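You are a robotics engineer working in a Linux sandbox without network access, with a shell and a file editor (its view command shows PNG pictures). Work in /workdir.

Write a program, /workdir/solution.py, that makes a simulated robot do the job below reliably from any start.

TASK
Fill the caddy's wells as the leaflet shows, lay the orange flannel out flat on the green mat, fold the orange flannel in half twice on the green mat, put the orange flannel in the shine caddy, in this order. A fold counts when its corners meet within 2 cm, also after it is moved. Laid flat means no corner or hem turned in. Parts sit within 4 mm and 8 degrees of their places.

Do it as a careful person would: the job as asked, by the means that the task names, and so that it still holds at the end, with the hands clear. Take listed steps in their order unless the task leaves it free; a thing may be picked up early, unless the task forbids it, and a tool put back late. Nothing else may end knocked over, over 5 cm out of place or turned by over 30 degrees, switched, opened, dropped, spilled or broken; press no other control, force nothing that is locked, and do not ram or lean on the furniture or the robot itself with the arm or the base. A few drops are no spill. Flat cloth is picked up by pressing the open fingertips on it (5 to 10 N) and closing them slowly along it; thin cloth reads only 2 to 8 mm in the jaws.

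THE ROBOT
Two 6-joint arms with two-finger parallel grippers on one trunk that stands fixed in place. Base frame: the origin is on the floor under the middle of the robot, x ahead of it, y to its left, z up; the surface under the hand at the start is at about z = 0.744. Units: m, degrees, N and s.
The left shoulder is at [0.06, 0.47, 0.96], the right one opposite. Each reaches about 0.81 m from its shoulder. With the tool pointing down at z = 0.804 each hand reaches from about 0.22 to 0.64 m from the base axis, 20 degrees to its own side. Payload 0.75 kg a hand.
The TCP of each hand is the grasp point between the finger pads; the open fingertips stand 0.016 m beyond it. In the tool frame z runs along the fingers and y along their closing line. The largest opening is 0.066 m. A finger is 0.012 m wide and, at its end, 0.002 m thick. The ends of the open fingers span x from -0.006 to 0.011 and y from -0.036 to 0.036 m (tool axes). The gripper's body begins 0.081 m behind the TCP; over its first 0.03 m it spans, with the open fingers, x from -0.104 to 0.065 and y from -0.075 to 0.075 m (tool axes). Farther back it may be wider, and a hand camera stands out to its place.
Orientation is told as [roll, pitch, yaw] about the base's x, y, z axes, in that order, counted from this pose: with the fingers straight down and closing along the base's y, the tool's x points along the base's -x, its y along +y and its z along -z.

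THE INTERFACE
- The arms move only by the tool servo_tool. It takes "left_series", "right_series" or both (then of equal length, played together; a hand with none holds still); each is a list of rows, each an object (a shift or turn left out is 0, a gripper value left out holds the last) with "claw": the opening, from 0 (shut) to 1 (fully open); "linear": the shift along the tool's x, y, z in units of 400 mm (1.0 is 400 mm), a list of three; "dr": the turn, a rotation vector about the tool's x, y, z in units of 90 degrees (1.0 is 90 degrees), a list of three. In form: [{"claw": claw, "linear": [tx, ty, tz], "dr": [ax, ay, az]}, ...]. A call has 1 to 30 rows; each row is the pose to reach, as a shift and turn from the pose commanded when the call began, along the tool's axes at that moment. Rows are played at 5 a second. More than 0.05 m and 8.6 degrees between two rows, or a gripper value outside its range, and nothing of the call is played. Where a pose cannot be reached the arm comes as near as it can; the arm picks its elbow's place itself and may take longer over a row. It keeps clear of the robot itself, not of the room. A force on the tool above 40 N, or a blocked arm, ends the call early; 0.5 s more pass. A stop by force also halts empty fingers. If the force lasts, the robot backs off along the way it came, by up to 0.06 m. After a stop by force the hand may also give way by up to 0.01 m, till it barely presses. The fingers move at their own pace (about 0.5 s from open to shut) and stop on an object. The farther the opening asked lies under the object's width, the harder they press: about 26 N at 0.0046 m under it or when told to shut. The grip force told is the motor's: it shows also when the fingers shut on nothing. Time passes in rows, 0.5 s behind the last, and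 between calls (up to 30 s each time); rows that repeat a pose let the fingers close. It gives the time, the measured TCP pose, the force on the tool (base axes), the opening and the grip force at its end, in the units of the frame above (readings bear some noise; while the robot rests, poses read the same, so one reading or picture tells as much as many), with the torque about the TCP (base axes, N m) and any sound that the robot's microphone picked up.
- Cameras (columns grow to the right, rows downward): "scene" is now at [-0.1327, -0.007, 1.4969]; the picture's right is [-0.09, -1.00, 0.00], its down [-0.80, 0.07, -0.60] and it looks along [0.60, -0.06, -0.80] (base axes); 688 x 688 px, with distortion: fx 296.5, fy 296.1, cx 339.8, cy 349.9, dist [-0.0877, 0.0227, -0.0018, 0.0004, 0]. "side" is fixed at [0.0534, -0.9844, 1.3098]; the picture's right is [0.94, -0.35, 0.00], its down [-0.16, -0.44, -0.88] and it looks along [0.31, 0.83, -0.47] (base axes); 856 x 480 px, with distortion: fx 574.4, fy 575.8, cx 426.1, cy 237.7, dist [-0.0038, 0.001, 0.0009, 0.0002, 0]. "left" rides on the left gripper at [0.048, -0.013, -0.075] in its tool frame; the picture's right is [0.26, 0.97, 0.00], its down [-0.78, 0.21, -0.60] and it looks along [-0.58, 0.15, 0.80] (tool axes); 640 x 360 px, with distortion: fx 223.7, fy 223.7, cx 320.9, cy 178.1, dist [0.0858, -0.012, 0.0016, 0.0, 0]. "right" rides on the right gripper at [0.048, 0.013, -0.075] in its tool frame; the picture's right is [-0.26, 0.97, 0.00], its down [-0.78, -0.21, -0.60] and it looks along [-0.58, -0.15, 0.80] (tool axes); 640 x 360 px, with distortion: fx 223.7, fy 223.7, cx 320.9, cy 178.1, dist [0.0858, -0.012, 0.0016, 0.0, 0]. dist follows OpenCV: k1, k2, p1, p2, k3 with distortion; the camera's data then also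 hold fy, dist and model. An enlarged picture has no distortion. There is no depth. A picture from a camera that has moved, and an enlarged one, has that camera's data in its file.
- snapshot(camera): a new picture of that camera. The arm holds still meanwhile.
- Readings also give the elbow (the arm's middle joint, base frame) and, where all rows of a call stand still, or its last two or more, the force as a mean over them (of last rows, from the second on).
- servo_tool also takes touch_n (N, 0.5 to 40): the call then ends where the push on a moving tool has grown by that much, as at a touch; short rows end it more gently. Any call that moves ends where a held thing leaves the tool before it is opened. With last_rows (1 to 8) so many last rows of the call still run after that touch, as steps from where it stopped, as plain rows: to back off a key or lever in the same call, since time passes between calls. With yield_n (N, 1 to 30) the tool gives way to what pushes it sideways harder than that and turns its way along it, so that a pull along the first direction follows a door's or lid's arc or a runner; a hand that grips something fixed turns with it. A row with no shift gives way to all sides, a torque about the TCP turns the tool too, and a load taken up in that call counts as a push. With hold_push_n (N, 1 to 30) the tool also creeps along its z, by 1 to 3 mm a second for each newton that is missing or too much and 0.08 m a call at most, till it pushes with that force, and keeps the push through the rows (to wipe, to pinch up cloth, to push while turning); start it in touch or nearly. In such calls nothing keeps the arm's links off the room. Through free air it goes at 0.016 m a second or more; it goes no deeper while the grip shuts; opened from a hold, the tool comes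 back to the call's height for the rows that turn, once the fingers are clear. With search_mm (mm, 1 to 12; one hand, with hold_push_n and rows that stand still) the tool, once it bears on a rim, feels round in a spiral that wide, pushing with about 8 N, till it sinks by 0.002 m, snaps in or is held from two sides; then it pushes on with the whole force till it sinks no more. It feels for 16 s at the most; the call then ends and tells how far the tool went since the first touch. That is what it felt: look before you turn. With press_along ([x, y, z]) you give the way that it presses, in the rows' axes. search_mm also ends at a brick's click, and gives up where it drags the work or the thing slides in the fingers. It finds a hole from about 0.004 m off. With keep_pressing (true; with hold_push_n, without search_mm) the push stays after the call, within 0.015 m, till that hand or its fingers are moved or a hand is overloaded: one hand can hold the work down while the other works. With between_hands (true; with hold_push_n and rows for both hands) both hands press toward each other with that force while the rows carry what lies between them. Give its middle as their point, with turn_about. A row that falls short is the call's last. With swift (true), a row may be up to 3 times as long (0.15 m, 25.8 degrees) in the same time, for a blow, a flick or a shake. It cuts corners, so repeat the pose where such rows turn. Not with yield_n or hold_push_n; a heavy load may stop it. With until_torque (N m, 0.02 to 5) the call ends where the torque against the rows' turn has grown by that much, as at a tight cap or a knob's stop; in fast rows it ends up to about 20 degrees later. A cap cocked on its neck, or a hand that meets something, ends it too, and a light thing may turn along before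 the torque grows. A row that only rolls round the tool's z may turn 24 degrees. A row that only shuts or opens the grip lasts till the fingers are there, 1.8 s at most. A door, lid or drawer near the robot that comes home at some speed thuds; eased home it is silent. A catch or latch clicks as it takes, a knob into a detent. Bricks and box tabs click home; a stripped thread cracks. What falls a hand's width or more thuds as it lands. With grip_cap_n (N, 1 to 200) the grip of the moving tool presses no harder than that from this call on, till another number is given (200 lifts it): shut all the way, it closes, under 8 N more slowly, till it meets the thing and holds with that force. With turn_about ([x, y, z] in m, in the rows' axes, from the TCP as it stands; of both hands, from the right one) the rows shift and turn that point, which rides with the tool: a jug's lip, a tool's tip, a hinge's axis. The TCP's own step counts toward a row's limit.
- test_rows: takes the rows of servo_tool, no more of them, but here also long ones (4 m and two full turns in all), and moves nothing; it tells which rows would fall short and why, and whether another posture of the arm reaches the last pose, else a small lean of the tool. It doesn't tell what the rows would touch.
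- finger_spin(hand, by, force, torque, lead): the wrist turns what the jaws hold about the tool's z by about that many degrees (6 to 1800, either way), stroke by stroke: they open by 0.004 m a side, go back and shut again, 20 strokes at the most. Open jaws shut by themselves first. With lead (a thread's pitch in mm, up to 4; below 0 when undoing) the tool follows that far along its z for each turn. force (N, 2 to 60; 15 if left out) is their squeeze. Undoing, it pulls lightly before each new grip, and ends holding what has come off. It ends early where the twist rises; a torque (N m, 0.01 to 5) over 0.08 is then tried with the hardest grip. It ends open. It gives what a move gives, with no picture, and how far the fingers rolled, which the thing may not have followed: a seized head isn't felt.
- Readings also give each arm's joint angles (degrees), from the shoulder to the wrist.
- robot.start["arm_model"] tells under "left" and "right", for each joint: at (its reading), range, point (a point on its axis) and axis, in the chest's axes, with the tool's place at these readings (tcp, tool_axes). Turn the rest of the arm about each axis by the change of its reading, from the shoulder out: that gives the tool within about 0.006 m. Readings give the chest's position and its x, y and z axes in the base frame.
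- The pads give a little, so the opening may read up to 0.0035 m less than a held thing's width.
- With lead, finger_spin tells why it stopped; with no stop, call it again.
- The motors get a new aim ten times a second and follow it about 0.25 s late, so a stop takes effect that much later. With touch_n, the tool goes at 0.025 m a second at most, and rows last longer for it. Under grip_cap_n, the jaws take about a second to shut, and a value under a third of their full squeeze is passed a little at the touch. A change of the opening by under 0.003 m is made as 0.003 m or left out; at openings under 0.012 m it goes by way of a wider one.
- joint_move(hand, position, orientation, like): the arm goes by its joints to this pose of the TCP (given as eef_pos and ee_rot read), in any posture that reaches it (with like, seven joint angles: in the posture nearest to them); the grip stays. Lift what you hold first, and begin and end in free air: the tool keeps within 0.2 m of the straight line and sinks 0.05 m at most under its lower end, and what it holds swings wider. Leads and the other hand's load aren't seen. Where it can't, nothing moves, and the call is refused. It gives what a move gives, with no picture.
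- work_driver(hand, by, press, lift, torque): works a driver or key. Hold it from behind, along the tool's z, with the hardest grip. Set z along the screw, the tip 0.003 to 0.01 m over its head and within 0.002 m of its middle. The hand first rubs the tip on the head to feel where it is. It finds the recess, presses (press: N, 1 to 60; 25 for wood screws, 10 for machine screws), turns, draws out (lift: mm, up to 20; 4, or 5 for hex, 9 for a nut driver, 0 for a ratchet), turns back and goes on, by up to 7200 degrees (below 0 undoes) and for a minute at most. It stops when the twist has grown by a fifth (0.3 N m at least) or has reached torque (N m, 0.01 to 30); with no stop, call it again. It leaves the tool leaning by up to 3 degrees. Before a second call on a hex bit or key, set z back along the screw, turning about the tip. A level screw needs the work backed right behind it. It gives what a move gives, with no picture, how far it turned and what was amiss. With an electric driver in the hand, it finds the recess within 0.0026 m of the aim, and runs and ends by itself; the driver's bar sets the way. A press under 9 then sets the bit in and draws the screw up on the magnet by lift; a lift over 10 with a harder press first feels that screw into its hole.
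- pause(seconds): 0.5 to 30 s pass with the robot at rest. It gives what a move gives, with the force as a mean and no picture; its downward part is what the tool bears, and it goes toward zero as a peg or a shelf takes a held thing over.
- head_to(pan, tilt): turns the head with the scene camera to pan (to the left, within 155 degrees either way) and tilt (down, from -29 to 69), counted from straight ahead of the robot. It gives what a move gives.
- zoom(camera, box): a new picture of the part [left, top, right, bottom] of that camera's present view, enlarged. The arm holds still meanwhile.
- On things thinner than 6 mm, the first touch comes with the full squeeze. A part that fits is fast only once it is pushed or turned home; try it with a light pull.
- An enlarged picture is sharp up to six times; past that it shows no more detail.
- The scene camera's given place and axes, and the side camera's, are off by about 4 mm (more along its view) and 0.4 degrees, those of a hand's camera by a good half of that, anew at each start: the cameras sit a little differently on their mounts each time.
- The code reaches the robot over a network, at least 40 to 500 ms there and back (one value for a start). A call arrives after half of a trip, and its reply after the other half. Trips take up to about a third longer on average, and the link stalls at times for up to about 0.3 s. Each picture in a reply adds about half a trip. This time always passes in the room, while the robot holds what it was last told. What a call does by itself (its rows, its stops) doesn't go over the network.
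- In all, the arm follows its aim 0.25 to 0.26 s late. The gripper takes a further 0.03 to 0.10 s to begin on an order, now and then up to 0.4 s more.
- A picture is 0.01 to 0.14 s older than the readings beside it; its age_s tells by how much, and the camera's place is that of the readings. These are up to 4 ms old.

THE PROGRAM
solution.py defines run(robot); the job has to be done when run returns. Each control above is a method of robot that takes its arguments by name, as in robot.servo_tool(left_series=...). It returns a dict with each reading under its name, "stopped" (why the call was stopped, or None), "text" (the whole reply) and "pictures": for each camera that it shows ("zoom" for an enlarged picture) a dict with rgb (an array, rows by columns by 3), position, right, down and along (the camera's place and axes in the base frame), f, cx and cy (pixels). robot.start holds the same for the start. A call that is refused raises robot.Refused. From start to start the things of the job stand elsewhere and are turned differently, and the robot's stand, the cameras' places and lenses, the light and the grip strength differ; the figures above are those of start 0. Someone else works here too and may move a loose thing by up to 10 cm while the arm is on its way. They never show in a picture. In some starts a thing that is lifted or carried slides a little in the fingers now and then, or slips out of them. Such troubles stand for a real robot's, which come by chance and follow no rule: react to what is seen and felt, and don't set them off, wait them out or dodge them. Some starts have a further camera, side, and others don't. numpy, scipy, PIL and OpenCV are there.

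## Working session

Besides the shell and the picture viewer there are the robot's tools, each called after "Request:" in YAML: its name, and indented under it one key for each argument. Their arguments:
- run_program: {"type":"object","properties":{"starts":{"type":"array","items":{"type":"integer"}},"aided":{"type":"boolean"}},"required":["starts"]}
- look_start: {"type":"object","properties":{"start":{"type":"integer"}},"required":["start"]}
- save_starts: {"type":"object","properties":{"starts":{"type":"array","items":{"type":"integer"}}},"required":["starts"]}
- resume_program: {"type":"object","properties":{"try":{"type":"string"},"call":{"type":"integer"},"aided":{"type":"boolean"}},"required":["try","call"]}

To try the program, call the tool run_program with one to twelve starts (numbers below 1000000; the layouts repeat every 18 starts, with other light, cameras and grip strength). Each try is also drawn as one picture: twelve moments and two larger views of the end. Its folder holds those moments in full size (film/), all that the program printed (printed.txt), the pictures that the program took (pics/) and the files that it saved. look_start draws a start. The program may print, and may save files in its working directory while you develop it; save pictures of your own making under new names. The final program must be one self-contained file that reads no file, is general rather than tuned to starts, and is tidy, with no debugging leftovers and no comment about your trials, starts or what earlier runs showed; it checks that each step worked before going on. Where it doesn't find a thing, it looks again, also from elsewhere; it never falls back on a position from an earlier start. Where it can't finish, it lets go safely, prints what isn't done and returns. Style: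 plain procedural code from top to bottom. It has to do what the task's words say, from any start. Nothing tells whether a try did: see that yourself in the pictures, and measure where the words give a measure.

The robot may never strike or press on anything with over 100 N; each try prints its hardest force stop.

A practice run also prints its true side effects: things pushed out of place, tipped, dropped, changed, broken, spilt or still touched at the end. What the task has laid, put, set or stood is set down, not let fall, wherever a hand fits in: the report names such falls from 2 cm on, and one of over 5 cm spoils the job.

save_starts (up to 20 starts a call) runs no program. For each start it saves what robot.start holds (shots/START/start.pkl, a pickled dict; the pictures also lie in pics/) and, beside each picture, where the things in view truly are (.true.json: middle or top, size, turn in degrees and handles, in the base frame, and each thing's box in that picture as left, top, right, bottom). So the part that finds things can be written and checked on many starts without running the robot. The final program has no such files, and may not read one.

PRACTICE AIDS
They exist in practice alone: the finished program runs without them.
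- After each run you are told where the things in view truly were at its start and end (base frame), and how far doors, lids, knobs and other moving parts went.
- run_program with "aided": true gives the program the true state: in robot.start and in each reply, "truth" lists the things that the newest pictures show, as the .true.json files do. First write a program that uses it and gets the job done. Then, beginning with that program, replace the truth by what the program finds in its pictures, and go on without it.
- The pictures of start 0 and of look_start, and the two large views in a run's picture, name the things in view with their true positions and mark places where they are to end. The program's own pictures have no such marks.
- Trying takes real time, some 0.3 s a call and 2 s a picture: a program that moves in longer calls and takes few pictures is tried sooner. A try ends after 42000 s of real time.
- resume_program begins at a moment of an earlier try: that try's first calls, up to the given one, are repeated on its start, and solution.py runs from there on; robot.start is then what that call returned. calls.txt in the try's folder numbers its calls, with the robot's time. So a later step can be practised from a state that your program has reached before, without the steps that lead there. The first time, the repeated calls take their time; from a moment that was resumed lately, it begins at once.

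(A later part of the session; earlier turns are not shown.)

View /workdir/pics/m.png

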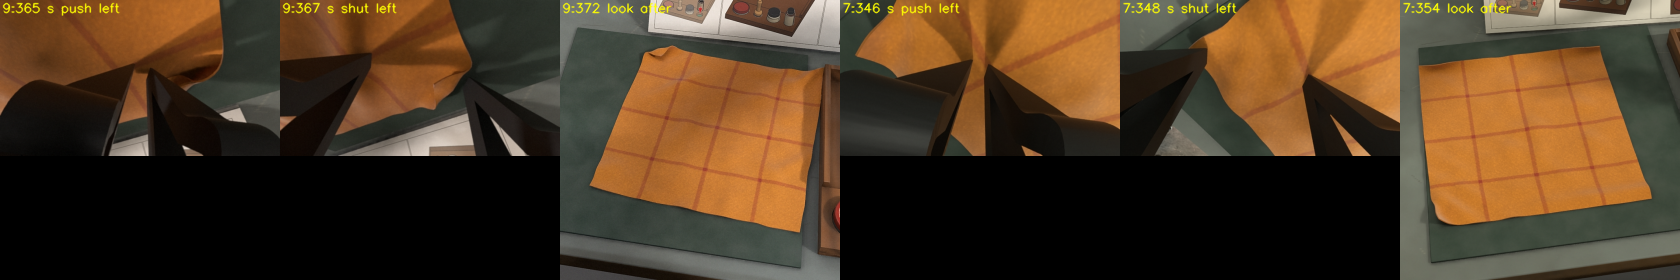

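```bash
cd /workdir && ls dev | head -150 | tr '\n' ' ' && wc -l dev/[1-9][0-9]_*.py && cat dev/10_*.py
```

```text
10_core.py 20_survey.py 25_hands.py 30_parts.py 35_flannel.py 40_cloth.py 45_hems.py 50_flatten.py 60_fold.py 70_stow.py 80_job.py __pycache__ _cache.py _dbl12.py _flat12.py _flat3.py _laid12.py _quart12.py _slid12.py _state.py _v.py base0.py both.sh build.sh cache.py calls.py cl.sh corners.py crops.py dbg.py dry.py e1.py e10.py e11.py e12.py e13.py e14.py e15.py e16.py e17.py e18.py e19.py e2.py e20.py e21.py e22.py e23.py e24.py e25.py e26.py e27.py e28.py e29.py e3.py e30.py e31.py e32.py e33.py e34.py e35.py e4.py e40.py e41.py e42.py e43.py e44.py e45.py e46.py e47.py e5.py e6.py e7.py e8.py e9.py ed.py ex.py fl.sh fl2.sh last.sh lg.sh load.py mont.py obs1.pkl old_cloth.py old_flannel.py old_flatten.py old_flatten2.py old_flatten3.py old_flatten4.py old_flatten5.py old_fold.py old_fold10.py old_fold2.py old_fold3.py old_fold4.py old_fold5.py old_fold6.py old_fold7.py old_fold8.py old_fold9.py old_hems.py old_hems2.py old_parts.py old_parts2.py old_parts3.py old_stow_e44.py peeks.py resume.py seq.py sh.sh shape.py show.sh sim.py t1.py t10.py t11.py t12.py t13.py t14.py t15.py t16.py t17.py t18.py t19.py t2.py t20.py t21.py t22.py t23.py t24.py t25.py t26.py t27.py t28.py t29.py t3.py t30.py t31.py t32.py t33.py t34.py t4.py t40.py t41.py t42.py t43.py t44.py t45.py t46.py t5.py    459 dev/10_core.py
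   368 dev/20_survey.py
   122 dev/25_hands.py
   498 dev/30_parts.py
   188 dev/35_flannel.py
   142 dev/40_cloth.py
   133 dev/45_hems.py
   131 dev/50_flatten.py
    93 dev/60_fold.py
    92 dev/70_stow.py
    34 dev/80_job.py
  2260 total
"""Fills the shine caddy, lays the flannel flat, folds it twice and puts it in the caddy."""
import itertools
import math
import re

import cv2
import numpy as np
from scipy.ndimage import gaussian_filter1d, maximum_filter1d
from scipy.optimize import least_squares
from scipy.spatial.transform import Rotation

# ---------------------------------------------------------------- the robot

HANDS = ("left", "right")
SIDE = {"left": 1.0, "right": -1.0}
SHOULDER = {hand: np.array([0.06, 0.47 * SIDE[hand], 0.96]) for hand in HANDS}
UPPER_ARM, FOREARM, WRIST_TO_TCP = 0.3058, 0.300, 0.1997
TIP = 0.016  # the fingertips beyond the TCP
FULL_OPENING = 0.066
JOINT_LOW = np.radians([-170, -85, 14, -150, 12, -165])
JOINT_HIGH = np.radians([170, 79.5, 160, 150, 120, 165])
JOINT_FRICTION = np.array([0.0031, 0.0139, 0.0120, 0.0032, 0.0041, 0.0071])  # rad of command lost to friction
JOINT_SOFTNESS = np.array([0.0, 0.029, 0.030, 0.045, 0.045, 0.056])  # rad of sag per unit of gravity load
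JOINT_STIFFNESS = np.array([50.0, 300.0, 250.0, 12.0, 42.0, 12.0])  # N m for each rad
FINGERTIP = np.array([0.003, 0.0, TIP])  # midway between the ends of the fingers, in tool axes
PLATFORM_X, PLATFORM_Z = 0.18, 0.83  # front edge and top of the robot's stand
UP = np.array([0.0, 0.0, 1.0])
FINGERS_DOWN = np.diag([-1.0, 1.0, -1.0])

# What the program knows: the robot, its last readings, its calibration and the places of things.
state = {}


class Trouble(Exception):
    """A step could not be done."""


# ---------------------------------------------------------------- geometry

def unit(v):
    return v / max(np.linalg.norm(v), 1e-12)


def turn(vector):
    return Rotation.from_rotvec(vector).as_matrix()


def turn_between(start, end):
    """The rotation vector, in base axes, that takes one set of axes to another."""
    return Rotation.from_matrix(end @ start.T).as_rotvec()


def at_height(point, z):
    return np.array([point[0], point[1], z])


def heading(angle):
    return np.array([math.cos(angle), math.sin(angle), 0.0])


def bearing(vector):
    return math.atan2(vector[1], vector[0])


def wrapped(angle, period=2 * math.pi):
    return (angle + period / 2) % period - period / 2


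def from_frame(frame, points):
    """Base coordinates of points given in a level frame (x, y, yaw)."""
    return np.asarray(points, float) @ turn(UP * frame[2]).T + [frame[0], frame[1], 0.0]


def to_frame(frame, points):
    return (np.asarray(points, float) - [frame[0], frame[1], 0.0]) @ turn(UP * frame[2])


# ---------------------------------------------------------------- kinematics

def joints_of(hand, position, axes):
    """The six joint angles that give a TCP pose, with the elbow up."""
    reach = position - WRIST_TO_TCP * axes[:, 2] - SHOULDER[hand]
    out, length = unit(at_height(reach, 0.0)), np.linalg.norm(reach)
    across = np.array([-out[1], out[0], 0.0])
    cosine = (UPPER_ARM ** 2 + length ** 2 - FOREARM ** 2) / (2 * UPPER_ARM * length)
    rise = math.atan2(reach[2], reach @ out) + math.acos(min(cosine, 1.0))
    forearm = unit(reach - UPPER_ARM * (math.cos(rise) * out + math.sin(rise) * UP))
    hinge = unit(np.cross(forearm, axes[:, 2]))
    return np.array([
        bearing(out), math.pi / 2 - rise, rise - math.atan2(forearm[2], forearm @ out),
        math.atan2(np.cross(across, hinge) @ forearm, across @ hinge),
        math.acos(np.clip(forearm @ axes[:, 2], -1, 1)),
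        math.atan2(np.cross(hinge, axes[:, 1]) @ axes[:, 2], hinge @ axes[:, 1])])


def arm_shape(hand, q):
    """Elbow, wrist, wrist hinge axis and tool axes for six joint angles."""
    out = heading(q[0])
    across = np.array([-out[1], out[0], 0.0])
    elbow = SHOULDER[hand] + UPPER_ARM * (math.sin(q[1]) * out + math.cos(q[1]) * UP)
    forearm = math.sin(q[1] + q[2]) * out + math.cos(q[1] + q[2]) * UP
    hinge = math.cos(q[3]) * across + math.sin(q[3]) * np.cross(forearm, across)
    z = math.cos(q[4]) * forearm + math.sin(q[4]) * np.cross(hinge, forearm)
    y = math.cos(q[5]) * hinge + math.sin(q[5]) * np.cross(z, hinge)
    return elbow, elbow + FOREARM * forearm, hinge, np.array([np.cross(y, z), y, z]).T


def pose_of(hand, q):
    _, wrist, _, axes = arm_shape(hand, q)
    return wrist + WRIST_TO_TCP * axes[:, 2], axes


def gravity_load(hand, q):
    """The pull of the arm's weight on each joint, as a lever length."""
    elbow, wrist, hinge, axes = arm_shape(hand, q)
    tcp = wrist + WRIST_TO_TCP * axes[:, 2]
    out, shoulder = heading(q[0]), SHOULDER[hand]
    hand_moment = np.cross(tcp - wrist - 0.04 * axes[:, 0], -UP)
    return np.array([0.0, (elbow + tcp - 2 * shoulder) @ out, (0.7 * wrist + 0.3 * tcp - elbow) @ out,
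                     hand_moment @ unit(wrist - elbow), hand_moment @ hinge, hand_moment @ axes[:, 2]])


def joint_error(hand, q, errors):
    """How far the joints truly stand beyond their readings."""
    load = gravity_load(hand, q)
    return errors[:6] + errors[6:12] * load + errors[12:18] * np.tanh(load / 0.01)


def true_pose(hand, q, errors):
    position, axes = pose_of(hand, q + joint_error(hand, q, errors))
    return position + errors[18:21] + axes @ errors[21:24], axes


def readings_for(hand, position, axes):
    """The joint readings at which the tool truly has this pose."""
    errors = state["errors"][hand]
    q = joints_of(hand, position - errors[18:21] - axes @ errors[21:24], axes)
    return q - joint_error(hand, q - errors[:6], errors)


def within_reach(hand, position, axes):
    q = readings_for(hand, position, axes)
    return bool(np.all(q > JOINT_LOW) and np.all(q < JOINT_HIGH))


def tool_axes(facing, lean=np.zeros(3)):
    """Fingers down with the camera looking along a bearing, then the tips swung toward lean (rad)."""
    return turn(np.cross(lean, UP)) @ turn(UP * facing) @ FINGERS_DOWN


def attitude(axes):
    """The facing and the lean of these tool axes."""
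    lean = math.acos(min(-axes[2, 2], 1.0)) * unit(at_height(axes[:, 2], 0.0))
    return bearing(turn(np.cross(UP, lean)) @ -axes[:, 0]), lean


def outward(hand, position):
    return unit(at_height(position - SHOULDER[hand], 0.0))


# ---------------------------------------------------------------- moving

def command(name, **arguments):
    reply = getattr(state["robot"], name)(**arguments)
    if "left_eef_pos" in reply:
        state["readings"] = reply
    return reply


def read_pose(hand):
    readings = state["readings"]
    axes = Rotation.from_euler("xyz", readings[hand + "_ee_rot"], degrees=True).as_matrix() @ FINGERS_DOWN
    return np.array(readings[hand + "_eef_pos"]), axes


def read_joints(hand):
    return joints_of(hand, *read_pose(hand))


def hand_pose(hand):
    """Where the tool truly is."""
    return true_pose(hand, read_joints(hand), state["errors"][hand])


def opening(hand):
    return state["readings"][hand + "_grip_width"]


def give(hand, q):
    """How far each joint gives way for each newton that pushes the fingertips up."""
    heights = [(position + axes @ FINGERTIP)[2] for position, axes in (pose_of(hand, q + step) for step in 1e-5 * np.eye(7, 6))]
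    return (np.array(heights[:6]) - heights[6]) / 1e-5 / JOINT_STIFFNESS


def motor_aim(hand, q, going):
    """The pose to command so that the soft joints, going this way, come to rest at readings q."""
    aim = q - JOINT_SOFTNESS * gravity_load(hand, q) + JOINT_FRICTION * going + state["trim"][hand]
    return pose_of(hand, aim - state["push"][hand] * give(hand, q) if state["push"][hand] else aim)


def play(aims, claws=None, **options):
    """Plays lists of commanded poses, for one hand or both, in one call."""
    series = {}
    for hand, poses in aims.items():
        origin, frame = state["aim"][hand]
        rows = [{"linear": (frame.T @ (position - origin) / 0.4).tolist(),
                 "dr": (frame.T @ turn_between(frame, axes) / (math.pi / 2)).tolist()} for position, axes in poses]
        for row, claw in zip(rows, (claws or {}).get(hand, [])):
            row["claw"] = float(np.clip(claw, 0.0, 1.0))
        series[hand + "_series"] = rows
    reply = command("servo_tool", **series, **options)
    short = re.search(r"hand out of reach.*?row (\d+)", reply["text"])
    for hand, poses in aims.items():
        state["aim"][hand] = poses[int(short[1]) - 1 if short else -1]
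        if reply["stopped"]:
            take_stock(hand)
        elif short:
            state["goal"][hand] = hand_pose(hand)
            state["astray"].add(hand)
    return dict(reply, stopped=reply["stopped"] or short)


def take_stock(hand):
    """Takes the pose that the readings tell as the goal, after a call that ended at a place of its own."""
    state["goal"][hand] = hand_pose(hand)
    state["going"][hand], state["push"][hand] = np.zeros(6), 0.0
    state["aim"][hand] = motor_aim(hand, read_joints(hand), 0.0)
    state["astray"].add(hand)


def blend(hand, start, end, share, swing):
    """A pose between two others: on the straight line, or swinging round the shoulder.

    The wrist rolls the way that its range allows, which is not always the shorter one."""
    first, last = start[0] - SHOULDER[hand], end[0] - SHOULDER[hand]
    angle = wrapped(bearing(last) - bearing(first))
    (facing, lean), (end_facing, end_lean) = attitude(start[1]), attitude(end[1])
    roll = wrapped(end_facing - bearing(last)) - wrapped(facing - bearing(first))
    swung, whole = turn(UP * angle * share * swing), turn(-UP * angle * swing)
    return (SHOULDER[hand] + swung @ (first + share * (whole @ last - first)),
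            tool_axes(facing + share * (angle + roll), swung @ (lean + share * (whole @ end_lean - lean))))


def follow(paths, step=0.03, swing=False, jaws=None, widths=None, **options):
    """Takes the hands together through lists of true poses, at most step metres a row.

    With jaws, their opening changes evenly to that width on the way; widths gives an opening for each row."""
    aims = {hand: [] for hand in paths}
    for leg in range(len(next(iter(paths.values())))):
        ends = {hand: (state["goal"][hand], path[leg]) for hand, path in paths.items()}
        count = 1
        for hand, (start, end) in ends.items():
            middle = blend(hand, start, end, 0.5, swing)
            for a, b in ((start, middle), (middle, end)):
                count = max(count, math.ceil(2 * np.linalg.norm(b[0] - a[0]) / step - 1e-6),
                            math.ceil(2 * np.linalg.norm(turn_between(a[1], b[1])) / 0.11))
        for hand, (start, end) in ends.items():
            last = readings_for(hand, *start)
            for row in range(1, count + 1):
                q = readings_for(hand, *blend(hand, start, end, row / count, swing))
                state["going"][hand] = np.clip(state["going"][hand] + (q - last) / 0.002, -1, 1)
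                aims[hand].append(motor_aim(hand, q, state["going"][hand]))
                last = q
            state["goal"][hand] = end
    aims = short_rows(aims)
    rows = len(next(iter(aims.values())))
    claws = {} if jaws is None else {hand: claw_ramp(hand, jaws, rows) for hand in aims}
    if widths is not None:
        claws = {hand: np.r_[widths, [widths[-1]] * rows][:rows] / FULL_OPENING for hand in aims}
    for first in range(0, rows, 30):
        reply = play({hand: poses[first:first + 30] for hand, poses in aims.items()},
                     {hand: ramp[first:first + 30] for hand, ramp in claws.items()}, **options)
        if reply["stopped"]:
            break
    return reply


def claw_ramp(hand, width, rows):
    return np.linspace(opening(hand), width, rows + 1)[1:] / FULL_OPENING


def short_rows(aims):
    """Splits the rows that would be too long to be played."""
    split = {hand: [] for hand in aims}
    for row in range(len(next(iter(aims.values())))):
        ends = {hand: (poses[row - 1] if row else state["aim"][hand], poses[row]) for hand, poses in aims.items()}
        count = math.ceil(max(max(np.linalg.norm(b[0] - a[0]) / 0.049, np.linalg.norm(turn_between(a[1], b[1])) / 0.147,
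                                  1.0) for a, b in ends.values()))
        for hand, (start, end) in ends.items():
            split[hand] += [blend(hand, start, end, (k + 1) / count, False) for k in range(count)]
    return split


def move(hand, position, axes=None, **options):
    return follow({hand: [(position, state["goal"][hand][1] if axes is None else axes)]}, **options)


def settle(hands, tolerance=0.001, tries=4):
    """Nudges the joints until the hands rest at their goals, within a tolerance or one for each axis."""
    for _ in range(tries):
        aims = {}
        for hand in hands:
            if np.linalg.norm((hand_pose(hand)[0] - state["goal"][hand][0]) / tolerance) > 1:
                wanted = readings_for(hand, *state["goal"][hand])
                miss = wanted - read_joints(hand)
                miss[np.abs(miss) < 0.0006] = 0.0
                reverse = miss * state["going"][hand] < 0
                state["trim"][hand] = np.clip(state["trim"][hand] + np.where(reverse, 0.5, 1.0) * miss, -0.04, 0.04)
                state["going"][hand] = np.where(miss != 0, np.sign(miss) * np.where(reverse, 0.7, 1.0),
                                                state["going"][hand])
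                aims[hand] = [motor_aim(hand, wanted, state["going"][hand])]
        if not aims:
            break
        play(short_rows(aims))


def set_jaws(widths, rows=1, **options):
    """Opens or closes the jaws of some hands to the given widths, over so many rows."""
    claws = {hand: claw_ramp(hand, width, rows) for hand, width in widths.items()}
    return play({hand: [state["aim"][hand]] * rows for hand in widths}, claws, **options)


def reset_aim(hand):
    """Commands the present goal outright, so that the commanded pose is known again. Only in free air."""
    state["trim"][hand] = np.zeros(6)
    position, axes = motor_aim(hand, readings_for(hand, *state["goal"][hand]), state["going"][hand])
    angles = Rotation.from_matrix(axes @ FINGERS_DOWN).as_euler("xyz", degrees=True)
    try:
        command("joint_move", hand=hand, position=position.tolist(), orientation=angles.tolist(),
                like=state["readings"][hand + "_joint angles"])
        state["aim"][hand] = (position, axes)
        state["astray"].discard(hand)
    except state["robot"].Refused:
        take_stock(hand)


def park(hands):
    """Lifts the hands and swings them aside, out of the scene camera's view of the bench."""
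    paths = {}
    for hand in hands:
        position, axes = state["goal"][hand]
        state["trim"][hand] = np.zeros(6)
        out = outward(hand, position)
        span = min((position - SHOULDER[hand]) @ out, 0.4)
        facing = math.radians(35) * SIDE[hand]
        rest = at_height(SHOULDER[hand] + 0.27 * heading(facing), 1.06)
        if np.linalg.norm(position - rest) > 0.08:
            paths[hand] = [(at_height(SHOULDER[hand] + span * out, 1.0), tool_axes(bearing(out))),
                           (rest, tool_axes(facing))]
    if paths:
        follow(paths, step=0.04, swing=True)
    for hand in sorted(state["astray"] & set(hands)):
        reset_aim(hand)


# ---------------------------------------------------------------- cameras

def camera_axes(view):
    return np.array([view["right"], view["down"], view["along"]]).T


def placed(view, position, axes):
    return dict(view, position=position, right=axes[:, 0], down=axes[:, 1], along=axes[:, 2])


def project(view, points):
    local = (np.asarray(points, float) - view["position"]) @ camera_axes(view)
    depth = np.maximum(local[..., 2], 1e-3)
    x, y = np.clip(local[..., 0] / depth, -2, 2), np.clip(local[..., 1] / depth, -2, 2)
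    k1, k2, p1, p2, k3 = view.get("dist", np.zeros(5))
    r2 = x * x + y * y
    scale = 1 + r2 * (k1 + r2 * (k2 + r2 * k3))
    u = x * scale + 2 * p1 * x * y + p2 * (r2 + 2 * x * x)
    v = y * scale + p1 * (r2 + 2 * y * y) + 2 * p2 * x * y
    return np.stack([view["f"] * u + view["cx"], view.get("fy", view["f"]) * v + view["cy"]], -1)


def sight_lines(view, pixels):
    matrix = np.array([[view["f"], 0, view["cx"]], [0, view.get("fy", view["f"]), view["cy"]], [0, 0, 1]])
    flat = cv2.undistortPoints(np.array(pixels, float).reshape(-1, 1, 2), matrix,
                               np.array(view.get("dist", np.zeros(5)), float))[:, 0]
    return np.c_[flat, np.ones(len(flat))] @ camera_axes(view).T


def on_level(view, pixels, z):
    """Where the lines of sight through pixels meet a level plane."""
    lines = sight_lines(view, pixels)
    return view["position"] + lines * ((z - view["position"][2]) / lines[:, 2])[:, None]


def sample(image, pixels):
    """Values of a picture at pixels; zero outside it."""
    shape = pixels.shape[:-1]
    flat = pixels.reshape(-1, 2).astype(np.float32)
    grid = np.resize(flat, (-(-max(len(flat), 1) // 1024), 1024, 2))
    values = cv2.remap(image, grid, None, cv2.INTER_LINEAR)
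    return values.reshape((-1,) + image.shape[2:])[:len(flat)].reshape(shape + image.shape[2:])


def level_grid(low, high, cell, z):
    xs, ys = np.meshgrid(np.arange(low[0], high[0], cell), np.arange(low[1], high[1], cell), indexing="ij")
    return np.stack([xs, ys, np.full_like(xs, z)], -1)


def corrected_scene(view, errors):
    return placed(view, view["position"] + errors[:3], turn(errors[3:6]) @ camera_axes(view))


def scene_view():
    view = command("snapshot", camera="scene")["pictures"]["scene"]
    state["lens"] = view
    return corrected_scene(view, state["scene errors"])


def scene_zoom(points):
    """An enlarged picture from the scene camera that holds these points."""
    pixels = project(corrected_scene(state["lens"], state["scene errors"]), points)
    size = np.array(state["lens"]["rgb"].shape[1::-1], float)
    half = min(max(np.ptp(pixels, axis=0).max() / 2, size[0] / 12), size.min() / 2)
    middle = np.clip((pixels.min(0) + pixels.max(0)) / 2, half, size - half)
    view = command("zoom", camera="scene", box=np.r_[middle - half, middle + half].tolist())["pictures"]["zoom"]
    return corrected_scene(view, state["scene errors"])


def corrected_hand(view, errors):
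    position, axes = true_pose(view["hand"], view["joints"], errors)
    mount, mount_axes = state["mount"][view["hand"]]
    mount, mount_axes = mount + errors[24:27], turn(errors[27:30]) @ mount_axes
    return dict(placed(view, position + axes @ mount, axes @ mount_axes), mount=(mount, mount_axes),
                tool=(position, axes))


def in_tool_frame(view):
    return placed(view, *view["mount"])


def hand_view(hand, box=None):
    """A picture from a hand's camera, or an enlarged part of it."""
    if box is None:
        view = command("snapshot", camera=hand)["pictures"][hand]
    else:
        view = command("zoom", camera=hand, box=[float(v) for v in box])["pictures"]["zoom"]
    mount, mount_axes = state["mount"][hand]
    axes = Rotation.from_matrix(camera_axes(view) @ mount_axes.T).as_matrix()
    view = dict(view, hand=hand, opening=opening(hand), joints=joints_of(hand, view["position"] - axes @ mount, axes))
    return corrected_hand(view, state["errors"][hand])


def begin(robot):
    state.update(robot=robot, readings=robot.start, lens=robot.start["pictures"]["scene"], goal={}, going={}, aim={},
                 mount={}, errors={hand: np.zeros(30) for hand in HANDS}, trim={hand: np.zeros(6) for hand in HANDS})
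    state["scene errors"], state["push"], state["astray"] = np.zeros(6), {hand: 0.0 for hand in HANDS}, set()
    for hand in HANDS:
        view, (position, axes) = robot.start["pictures"][hand], read_pose(hand)
        state["mount"][hand] = (axes.T @ (view["position"] - position),
                                Rotation.from_matrix(axes.T @ camera_axes(view)).as_matrix())
        take_stock(hand)
        reset_aim(hand)
```

```bash
cd /workdir && cat dev/40_cloth.py dev/45_*.py
```

```text
# ---------------------------------------------------------------- handling cloth


def pressing(hand, point, facing, pitch=0, tilt=np.zeros(3)):
    """A free pose with both fingertips on the surface at a point, pitched about as asked, or None."""
    for lean in sorted(range(-44, 45, 2), key=lambda lean: abs(lean - pitch)):
        heel = 0.0035 + 0.003 * abs(math.sin(math.radians(lean)))
        pose = leaning(hand, surface_at(point) + heel * UP, facing, heading(facing), [lean], tilt)
        if pose is not None:
            return pose
    return None


def thickness(hand):
    """What the shut jaws hold, with what their squeeze takes away."""
    return opening(hand) + 0.000022 * state["readings"][hand + "_finger_force"]


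def holding(hands):
    return all(opening(hand) > 0.001 for hand in hands)


def bear_down(hands, push):
    """Has the motors press the fingertips straight down with a force, where they stand."""
    aims = {}
    for hand in hands:
        q, first = readings_for(hand, *state["goal"][hand]), state["aim"][hand]
        state["push"][hand], state["going"][hand] = push, np.array([0.0, push > 0, 0.0, 0.0, 0.0, 0.0])
        aims[hand] = [blend(hand, first, motor_aim(hand, q, state["going"][hand]), share, False) for share in (0.25, 0.5, 0.75, 1.0)]
    play(aims)


def slide_jaws(shifts, width):
    """Brings the pressing jaws slowly to a width, while each hand moves by its shift. Near their end they shut at once."""
    first, starts, push = max(opening(hand) for hand in shifts), goals(shifts), max(state["push"].values())
    for _ in range(4):
        now = max(opening(hand) for hand in shifts)
        widths = np.linspace(now, width, math.ceil(abs(width - now) / 0.0045 + 1e-6) + 1)[1:]
        widths = np.repeat(np.r_[widths[:-1][widths[:-1] > 0.012], width], 2)
        shares = (np.convolve(np.r_[now, widths], [0.5, 0.5], "valid") - first) / (width - first)
        if not follow({hand: [shifted(starts[hand], shift * share) for share in shares] for hand, shift in shifts.items()},
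                      widths=widths)["stopped"]:
            break
        for hand, shift in shifts.items():
            state["goal"][hand] = shifted(starts[hand], shift * (opening(hand) - first) / (width - first))
        bear_down(shifts, push)
    set_jaws({hand: width for hand in shifts})


def rise(hands, shift):
    """Lifts the hands off the surface that they pressed on."""
    bear_down(hands, 0.0)
    go(goals(hands), shift, step=0.012)


def press(poses, push):
    """Sets the fingertips down exactly, from just above, and presses."""
    go(poses, 0.004 * UP, step=0.007)
    settle(poses, 0.0008, 3)
    go(poses, step=0.004)
    bear_down(poses, push)


def pinch(poses, shifts, width, push=8.0, lift=0.02 * UP):
    """From above their poses, presses the open fingertips on the cloth, closes them along it and lifts a little.

    Each hand moves by its shift as the jaws gather the cloth. One that stays empty tries again, more firmly."""
    empty = poses
    for more in (0.0, 3.0):
        go(empty, 0.025 * UP, step=0.02, jaws=width)
        press(empty, push + more)
        peek(empty, "push")
        slide_jaws({hand: shifts[hand] for hand in empty}, 0.0)
        peek(empty, "shut")
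        rise(empty, lift)
        peek(empty, "up")
        empty = {hand: pose for hand, pose in empty.items() if thickness(hand) < 0.0017}
        if not empty:
            return True
    return False


def let_go(hands):
    """Opens the jaws over the cloth and lifts them clear of it."""
    set_jaws({hand: 0.04 for hand in hands}, 4)
    go(goals(hands), 0.06 * UP, step=0.02)


def pat(hand, point, facing):
    """Presses the cloth down at a point with shut fingertips."""
    pose = pressing(hand, point, facing)
    if pose is not None:
        approach({hand: pose}, 0.1)
        go({hand: pose}, 0.04 * UP, step=0.02, jaws=0.0)
        settle([hand], 0.001, 2)
        go({hand: pose}, 0.003 * UP, step=0.006)
        bear_down([hand], 10.0)
        rise([hand], 0.08 * UP)


def smooth_corner(corner, middle):
    """One finger holds the cloth down while the other strokes outward over a corner. False if no hand reaches it."""
    way = level(corner - middle)
    for pitch, hand in itertools.product((0, 14, 28), sorted(HANDS, key=lambda hand: -SIDE[hand] * corner[1])):
        facing = bearing(way) + math.copysign(math.pi / 2, np.cross(way, outward(hand, corner))[2])
        last = pressing(hand, corner - 0.047 * way, facing, pitch, 2.5 * way)
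        first = last and shifted(last, -0.028 * way)
        if first and is_free(hand, *first):
            approach({hand: first})
            go({hand: first}, 0.03 * UP, step=0.02, jaws=FULL_OPENING - 0.056)
            press({hand: first}, 6.0)
            peek([hand], "push")
            go({hand: last}, 0.001 * UP, step=0.003, jaws=FULL_OPENING)
            peek([hand], "shut")
            rise([hand], 0.07 * UP)
            return True
    return False


def drag(starts, ends):
    """Presses the shut fingertips of both hands on the cloth at two points and slides it. False if they can't reach."""
    for hands, facing in itertools.product((HANDS, HANDS[::-1]), np.radians([70, 55, 40, 25, 10])):
        first, last = ({hand: pressing(hand, point, -SIDE[hand] * facing, 10) for hand, point in zip(hands, points)}
                       for points in (starts, ends))
        if None not in [*first.values(), *last.values()] and apart(first) and apart(last):
            approach(first)
            go(first, 0.02 * UP, step=0.02, jaws=0.0)
            press(first, 5.0)
            go(last, step=0.008)
            rise(HANDS, 0.06 * UP)
            return True
    return False


def slide_flannel(flannel, place):
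    """Draws the open flannel to a place by the two corners that lead. False if the hands can't do that."""
    corners = corners_of((0.0, 0.0, 0.0), (0.105, 0.105), CLOTH_Z)
    lead = corners[np.argsort(corners @ to_frame(flannel["frame"], np.r_[place[:2], 0.0]))[2:]]
    lead = lead[np.argsort(-lead[:, 1])]
    return drag(from_frame(flannel["frame"], lead), from_frame(place, lead))


# ---------------------------------------------------------------- holding the flannel by a hem

HEM = 0.03  # how much of a hem is gathered into the jaws
HEM_WIDTH = 0.04
SIDE_GAP = 0.018  # how far from its ends both hands pinch a hem
HANGING = 0.24  # how far the flannel hangs down from them
FACE_TO_FACE = {"left": math.pi, "right": 0.0}
# Reach and rise of the hands as the free hem meets the mat. It has to brush the mat first, or it tucks under.
BRUSH = ((-0.087, 0.042), (-0.087, 0.022), (-0.04, 0.009), (0.008, -0.004), (0.053, -0.036), (0.097, -0.077), (0.14, -0.108),
         (0.18, -0.132))


def line_of(left, right):
    """The middle, bearing and length of the line from a point on the right to one on the left."""
    return (left + right) / 2, bearing(left - right), np.linalg.norm((left - right)[:2])


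def hem_spot(hem, index):
    """A point of a hem, and the way into the flannel from there."""
    near = hem[max(index - 14, 0):index + 15]
    return near.mean(0), np.cross(UP, level(near[-1] - near[0]))


def hem_grip(hand, spot, toward, pitch):
    """A pose with the open jaws astride a hem at a spot, facing along the hem toward a point, or None."""
    point, inward = spot
    inside, along = point + (HEM - HEM_WIDTH / 2) * inward, np.cross(inward, UP)
    if np.all(np.abs(to_frame(state["caddy"], inside)[:2]) < CADDY_HALF + 0.025):
        return None
    return pressing(hand, inside, bearing(along if along @ (toward - point) > 0 else -along), pitch)


def hem_grips(spots):
    """Poses of both hands at two spots of a hem, or None if they have no room there."""
    for pitch in (14, 22, 30):
        poses = {hand: hem_grip(hand, spots[hand], spots[other(hand)][0], pitch) for hand in HANDS}
        if None in poses.values():
            break
        if apart(poses):
            return poses
    return None


def pinch_hem(poses, spots):
    """Gathers a hem against the fingers that stand on the cloth. False, with the hands clear, if one stays empty."""
    approach({hand: shifted(pose, -0.015 * heading(attitude(pose[1])[0])) for hand, pose in poses.items()})
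    if pinch(poses, {hand: (HEM_WIDTH / 2 + 0.001) * spots[hand][1] for hand in poses}, HEM_WIDTH):
        log("HEM", ["%.4f" % thickness(hand) for hand in poses])
        return True
    let_go(poses)
    return False


def hem_hold(place, reach, height, span):
    """Poses of the hands that face each other, span apart, at a height over the mat and so far beyond a place."""
    middle, across = from_frame(place, [reach, 0.0, MAT_Z + height]), place[2] + math.pi / 2
    for least in range(0, 50, 6):
        poses = {hand: carrying(hand, middle + SIDE[hand] * span / 2 * heading(across), across + FACE_TO_FACE[hand],
                                14 * heading(across + FACE_TO_FACE[hand]), least) for hand in HANDS}
        if apart(poses):
            break
    return poses


def carry_hem(place, stages, span, step):
    """Takes the hem in both hands through stages, each a reach beyond a place and a height."""
    path = [hem_hold(place, reach, height, span) for reach, height in stages]
    follow({hand: [poses[hand] for poses in path] for hand in HANDS}, step=step)


def brush_stages(place, length):
    """The stages that land a hem, this far below the hands, at a place. They keep clear of the robot's stand."""
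    reaches, rises = np.transpose(BRUSH)
    lacking = np.maximum(PLATFORM_X + 0.025 - place[0] - reaches[:3], 0)
    return np.c_[reaches + np.r_[lacking, lacking[2] * np.array([0.6, 0.4, 0.2, 0.0, 0.0])], length + rises]


def lift_by_hem(poses, spots, span, place):
    """Both hands pinch a hem, peel the flannel off and carry it, this far apart, to a place. False if they missed."""
    if not pinch_hem(poses, spots):
        return False
    middle, across, _ = line_of(held_point("left"), held_point("right"))
    peeled = np.r_[(middle + 0.04 * (spots["left"][1] + spots["right"][1]))[:2], across - math.pi / 2]
    reach, height = brush_stages(place, HANGING)[0]
    way = np.r_[from_frame(place, [reach, 0.0, 0.0])[:2] - peeled[:2], wrapped(place[2] - peeled[2])]
    path = [hem_hold(peeled, 0.0, 0.18, span)] + [hem_hold(peeled + share * way, 0.0, height, span) for share in np.linspace(0, 1, 5)]
    follow({hand: [poses[hand] for poses in path] for hand in HANDS}, step=0.025)
    return holding(HANDS)


def land_hem(place, span, lowerings):
    """Lands the free hem of the hanging flannel at a place, and again from other heights till it lies spread there.

    Gives the frame at the middle of that hem, or None if it isn't spread, and the frame that the hands went along."""
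    region = corners_of(np.r_[from_frame(place, [0.03, 0, 0])[:2], place[2]], (0.1, FLANNEL / 2 + 0.05), CLOTH_Z)
    track, free, aside = place, None, 0.0
    for count, lower in enumerate(lowerings):
        track = np.r_[from_frame(track, [0.0, -aside, 0.0])[:2], place[2]]
        stages = brush_stages(track, HANGING - lower)
        if count:
            carry_hem(track, [(0.09, stages[0, 1])], span, 0.03)
        carry_hem(track, stages[:2], span, 0.025)
        peek(HANDS, "hang")
        carry_hem(track, stages[2:], span, 0.06)
        flannel = map_flannel(scene_zoom(region), region.min(0), region.max(0))
        VIEWS[-1][1]["tag"] = "look free"; cloth("free")
        if flannel is None or not holding(HANDS):
            return None, track
        left, right, flaw = near_hem(flannel, place[2])
        log("FREE", np.ravel([to_frame(place, c)[:2] for c in (left, right)]), "flaw %.3f" % flaw)
        middle, across, _ = line_of(left, right)
        free = np.r_[middle[:2], across - math.pi / 2] if flaw < SPREAD else None
        aside = to_frame(place, middle)[1] if flaw < 2 * SPREAD else 0.0
        if free is not None and abs(aside) < 0.012:
            break
    return free, track


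def lay_out(track, span):
    """Lays the rest of the flannel down beyond its landed hem, short of the leaflet."""
    reach = min(0.24, state["mat"][0] + MAT_HALF - 0.015 - track[0])
    carry_hem(track, [(reach - 0.02, 0.06), (reach, 0.02)], span, 0.02)


def near_spots(flannel):
    """The spots for both hands at the ends of the near hem."""
    left, right, _ = near_hem(flannel, state["mat"][2])
    along, dents = level(right - left), dent_depths(flannel, left, right)
    ends = [end + SIDE[hand] * STYLE["gap"] * along + np.median(dent) * np.cross(UP, along)
            for hand, end, dent in zip(HANDS, (left, right), (dents[4:12], dents[-12:-4]))]
    return {hand: (end, np.cross(UP, level(ends[1] - ends[0]))) for hand, end in zip(HANDS, ends)}
```

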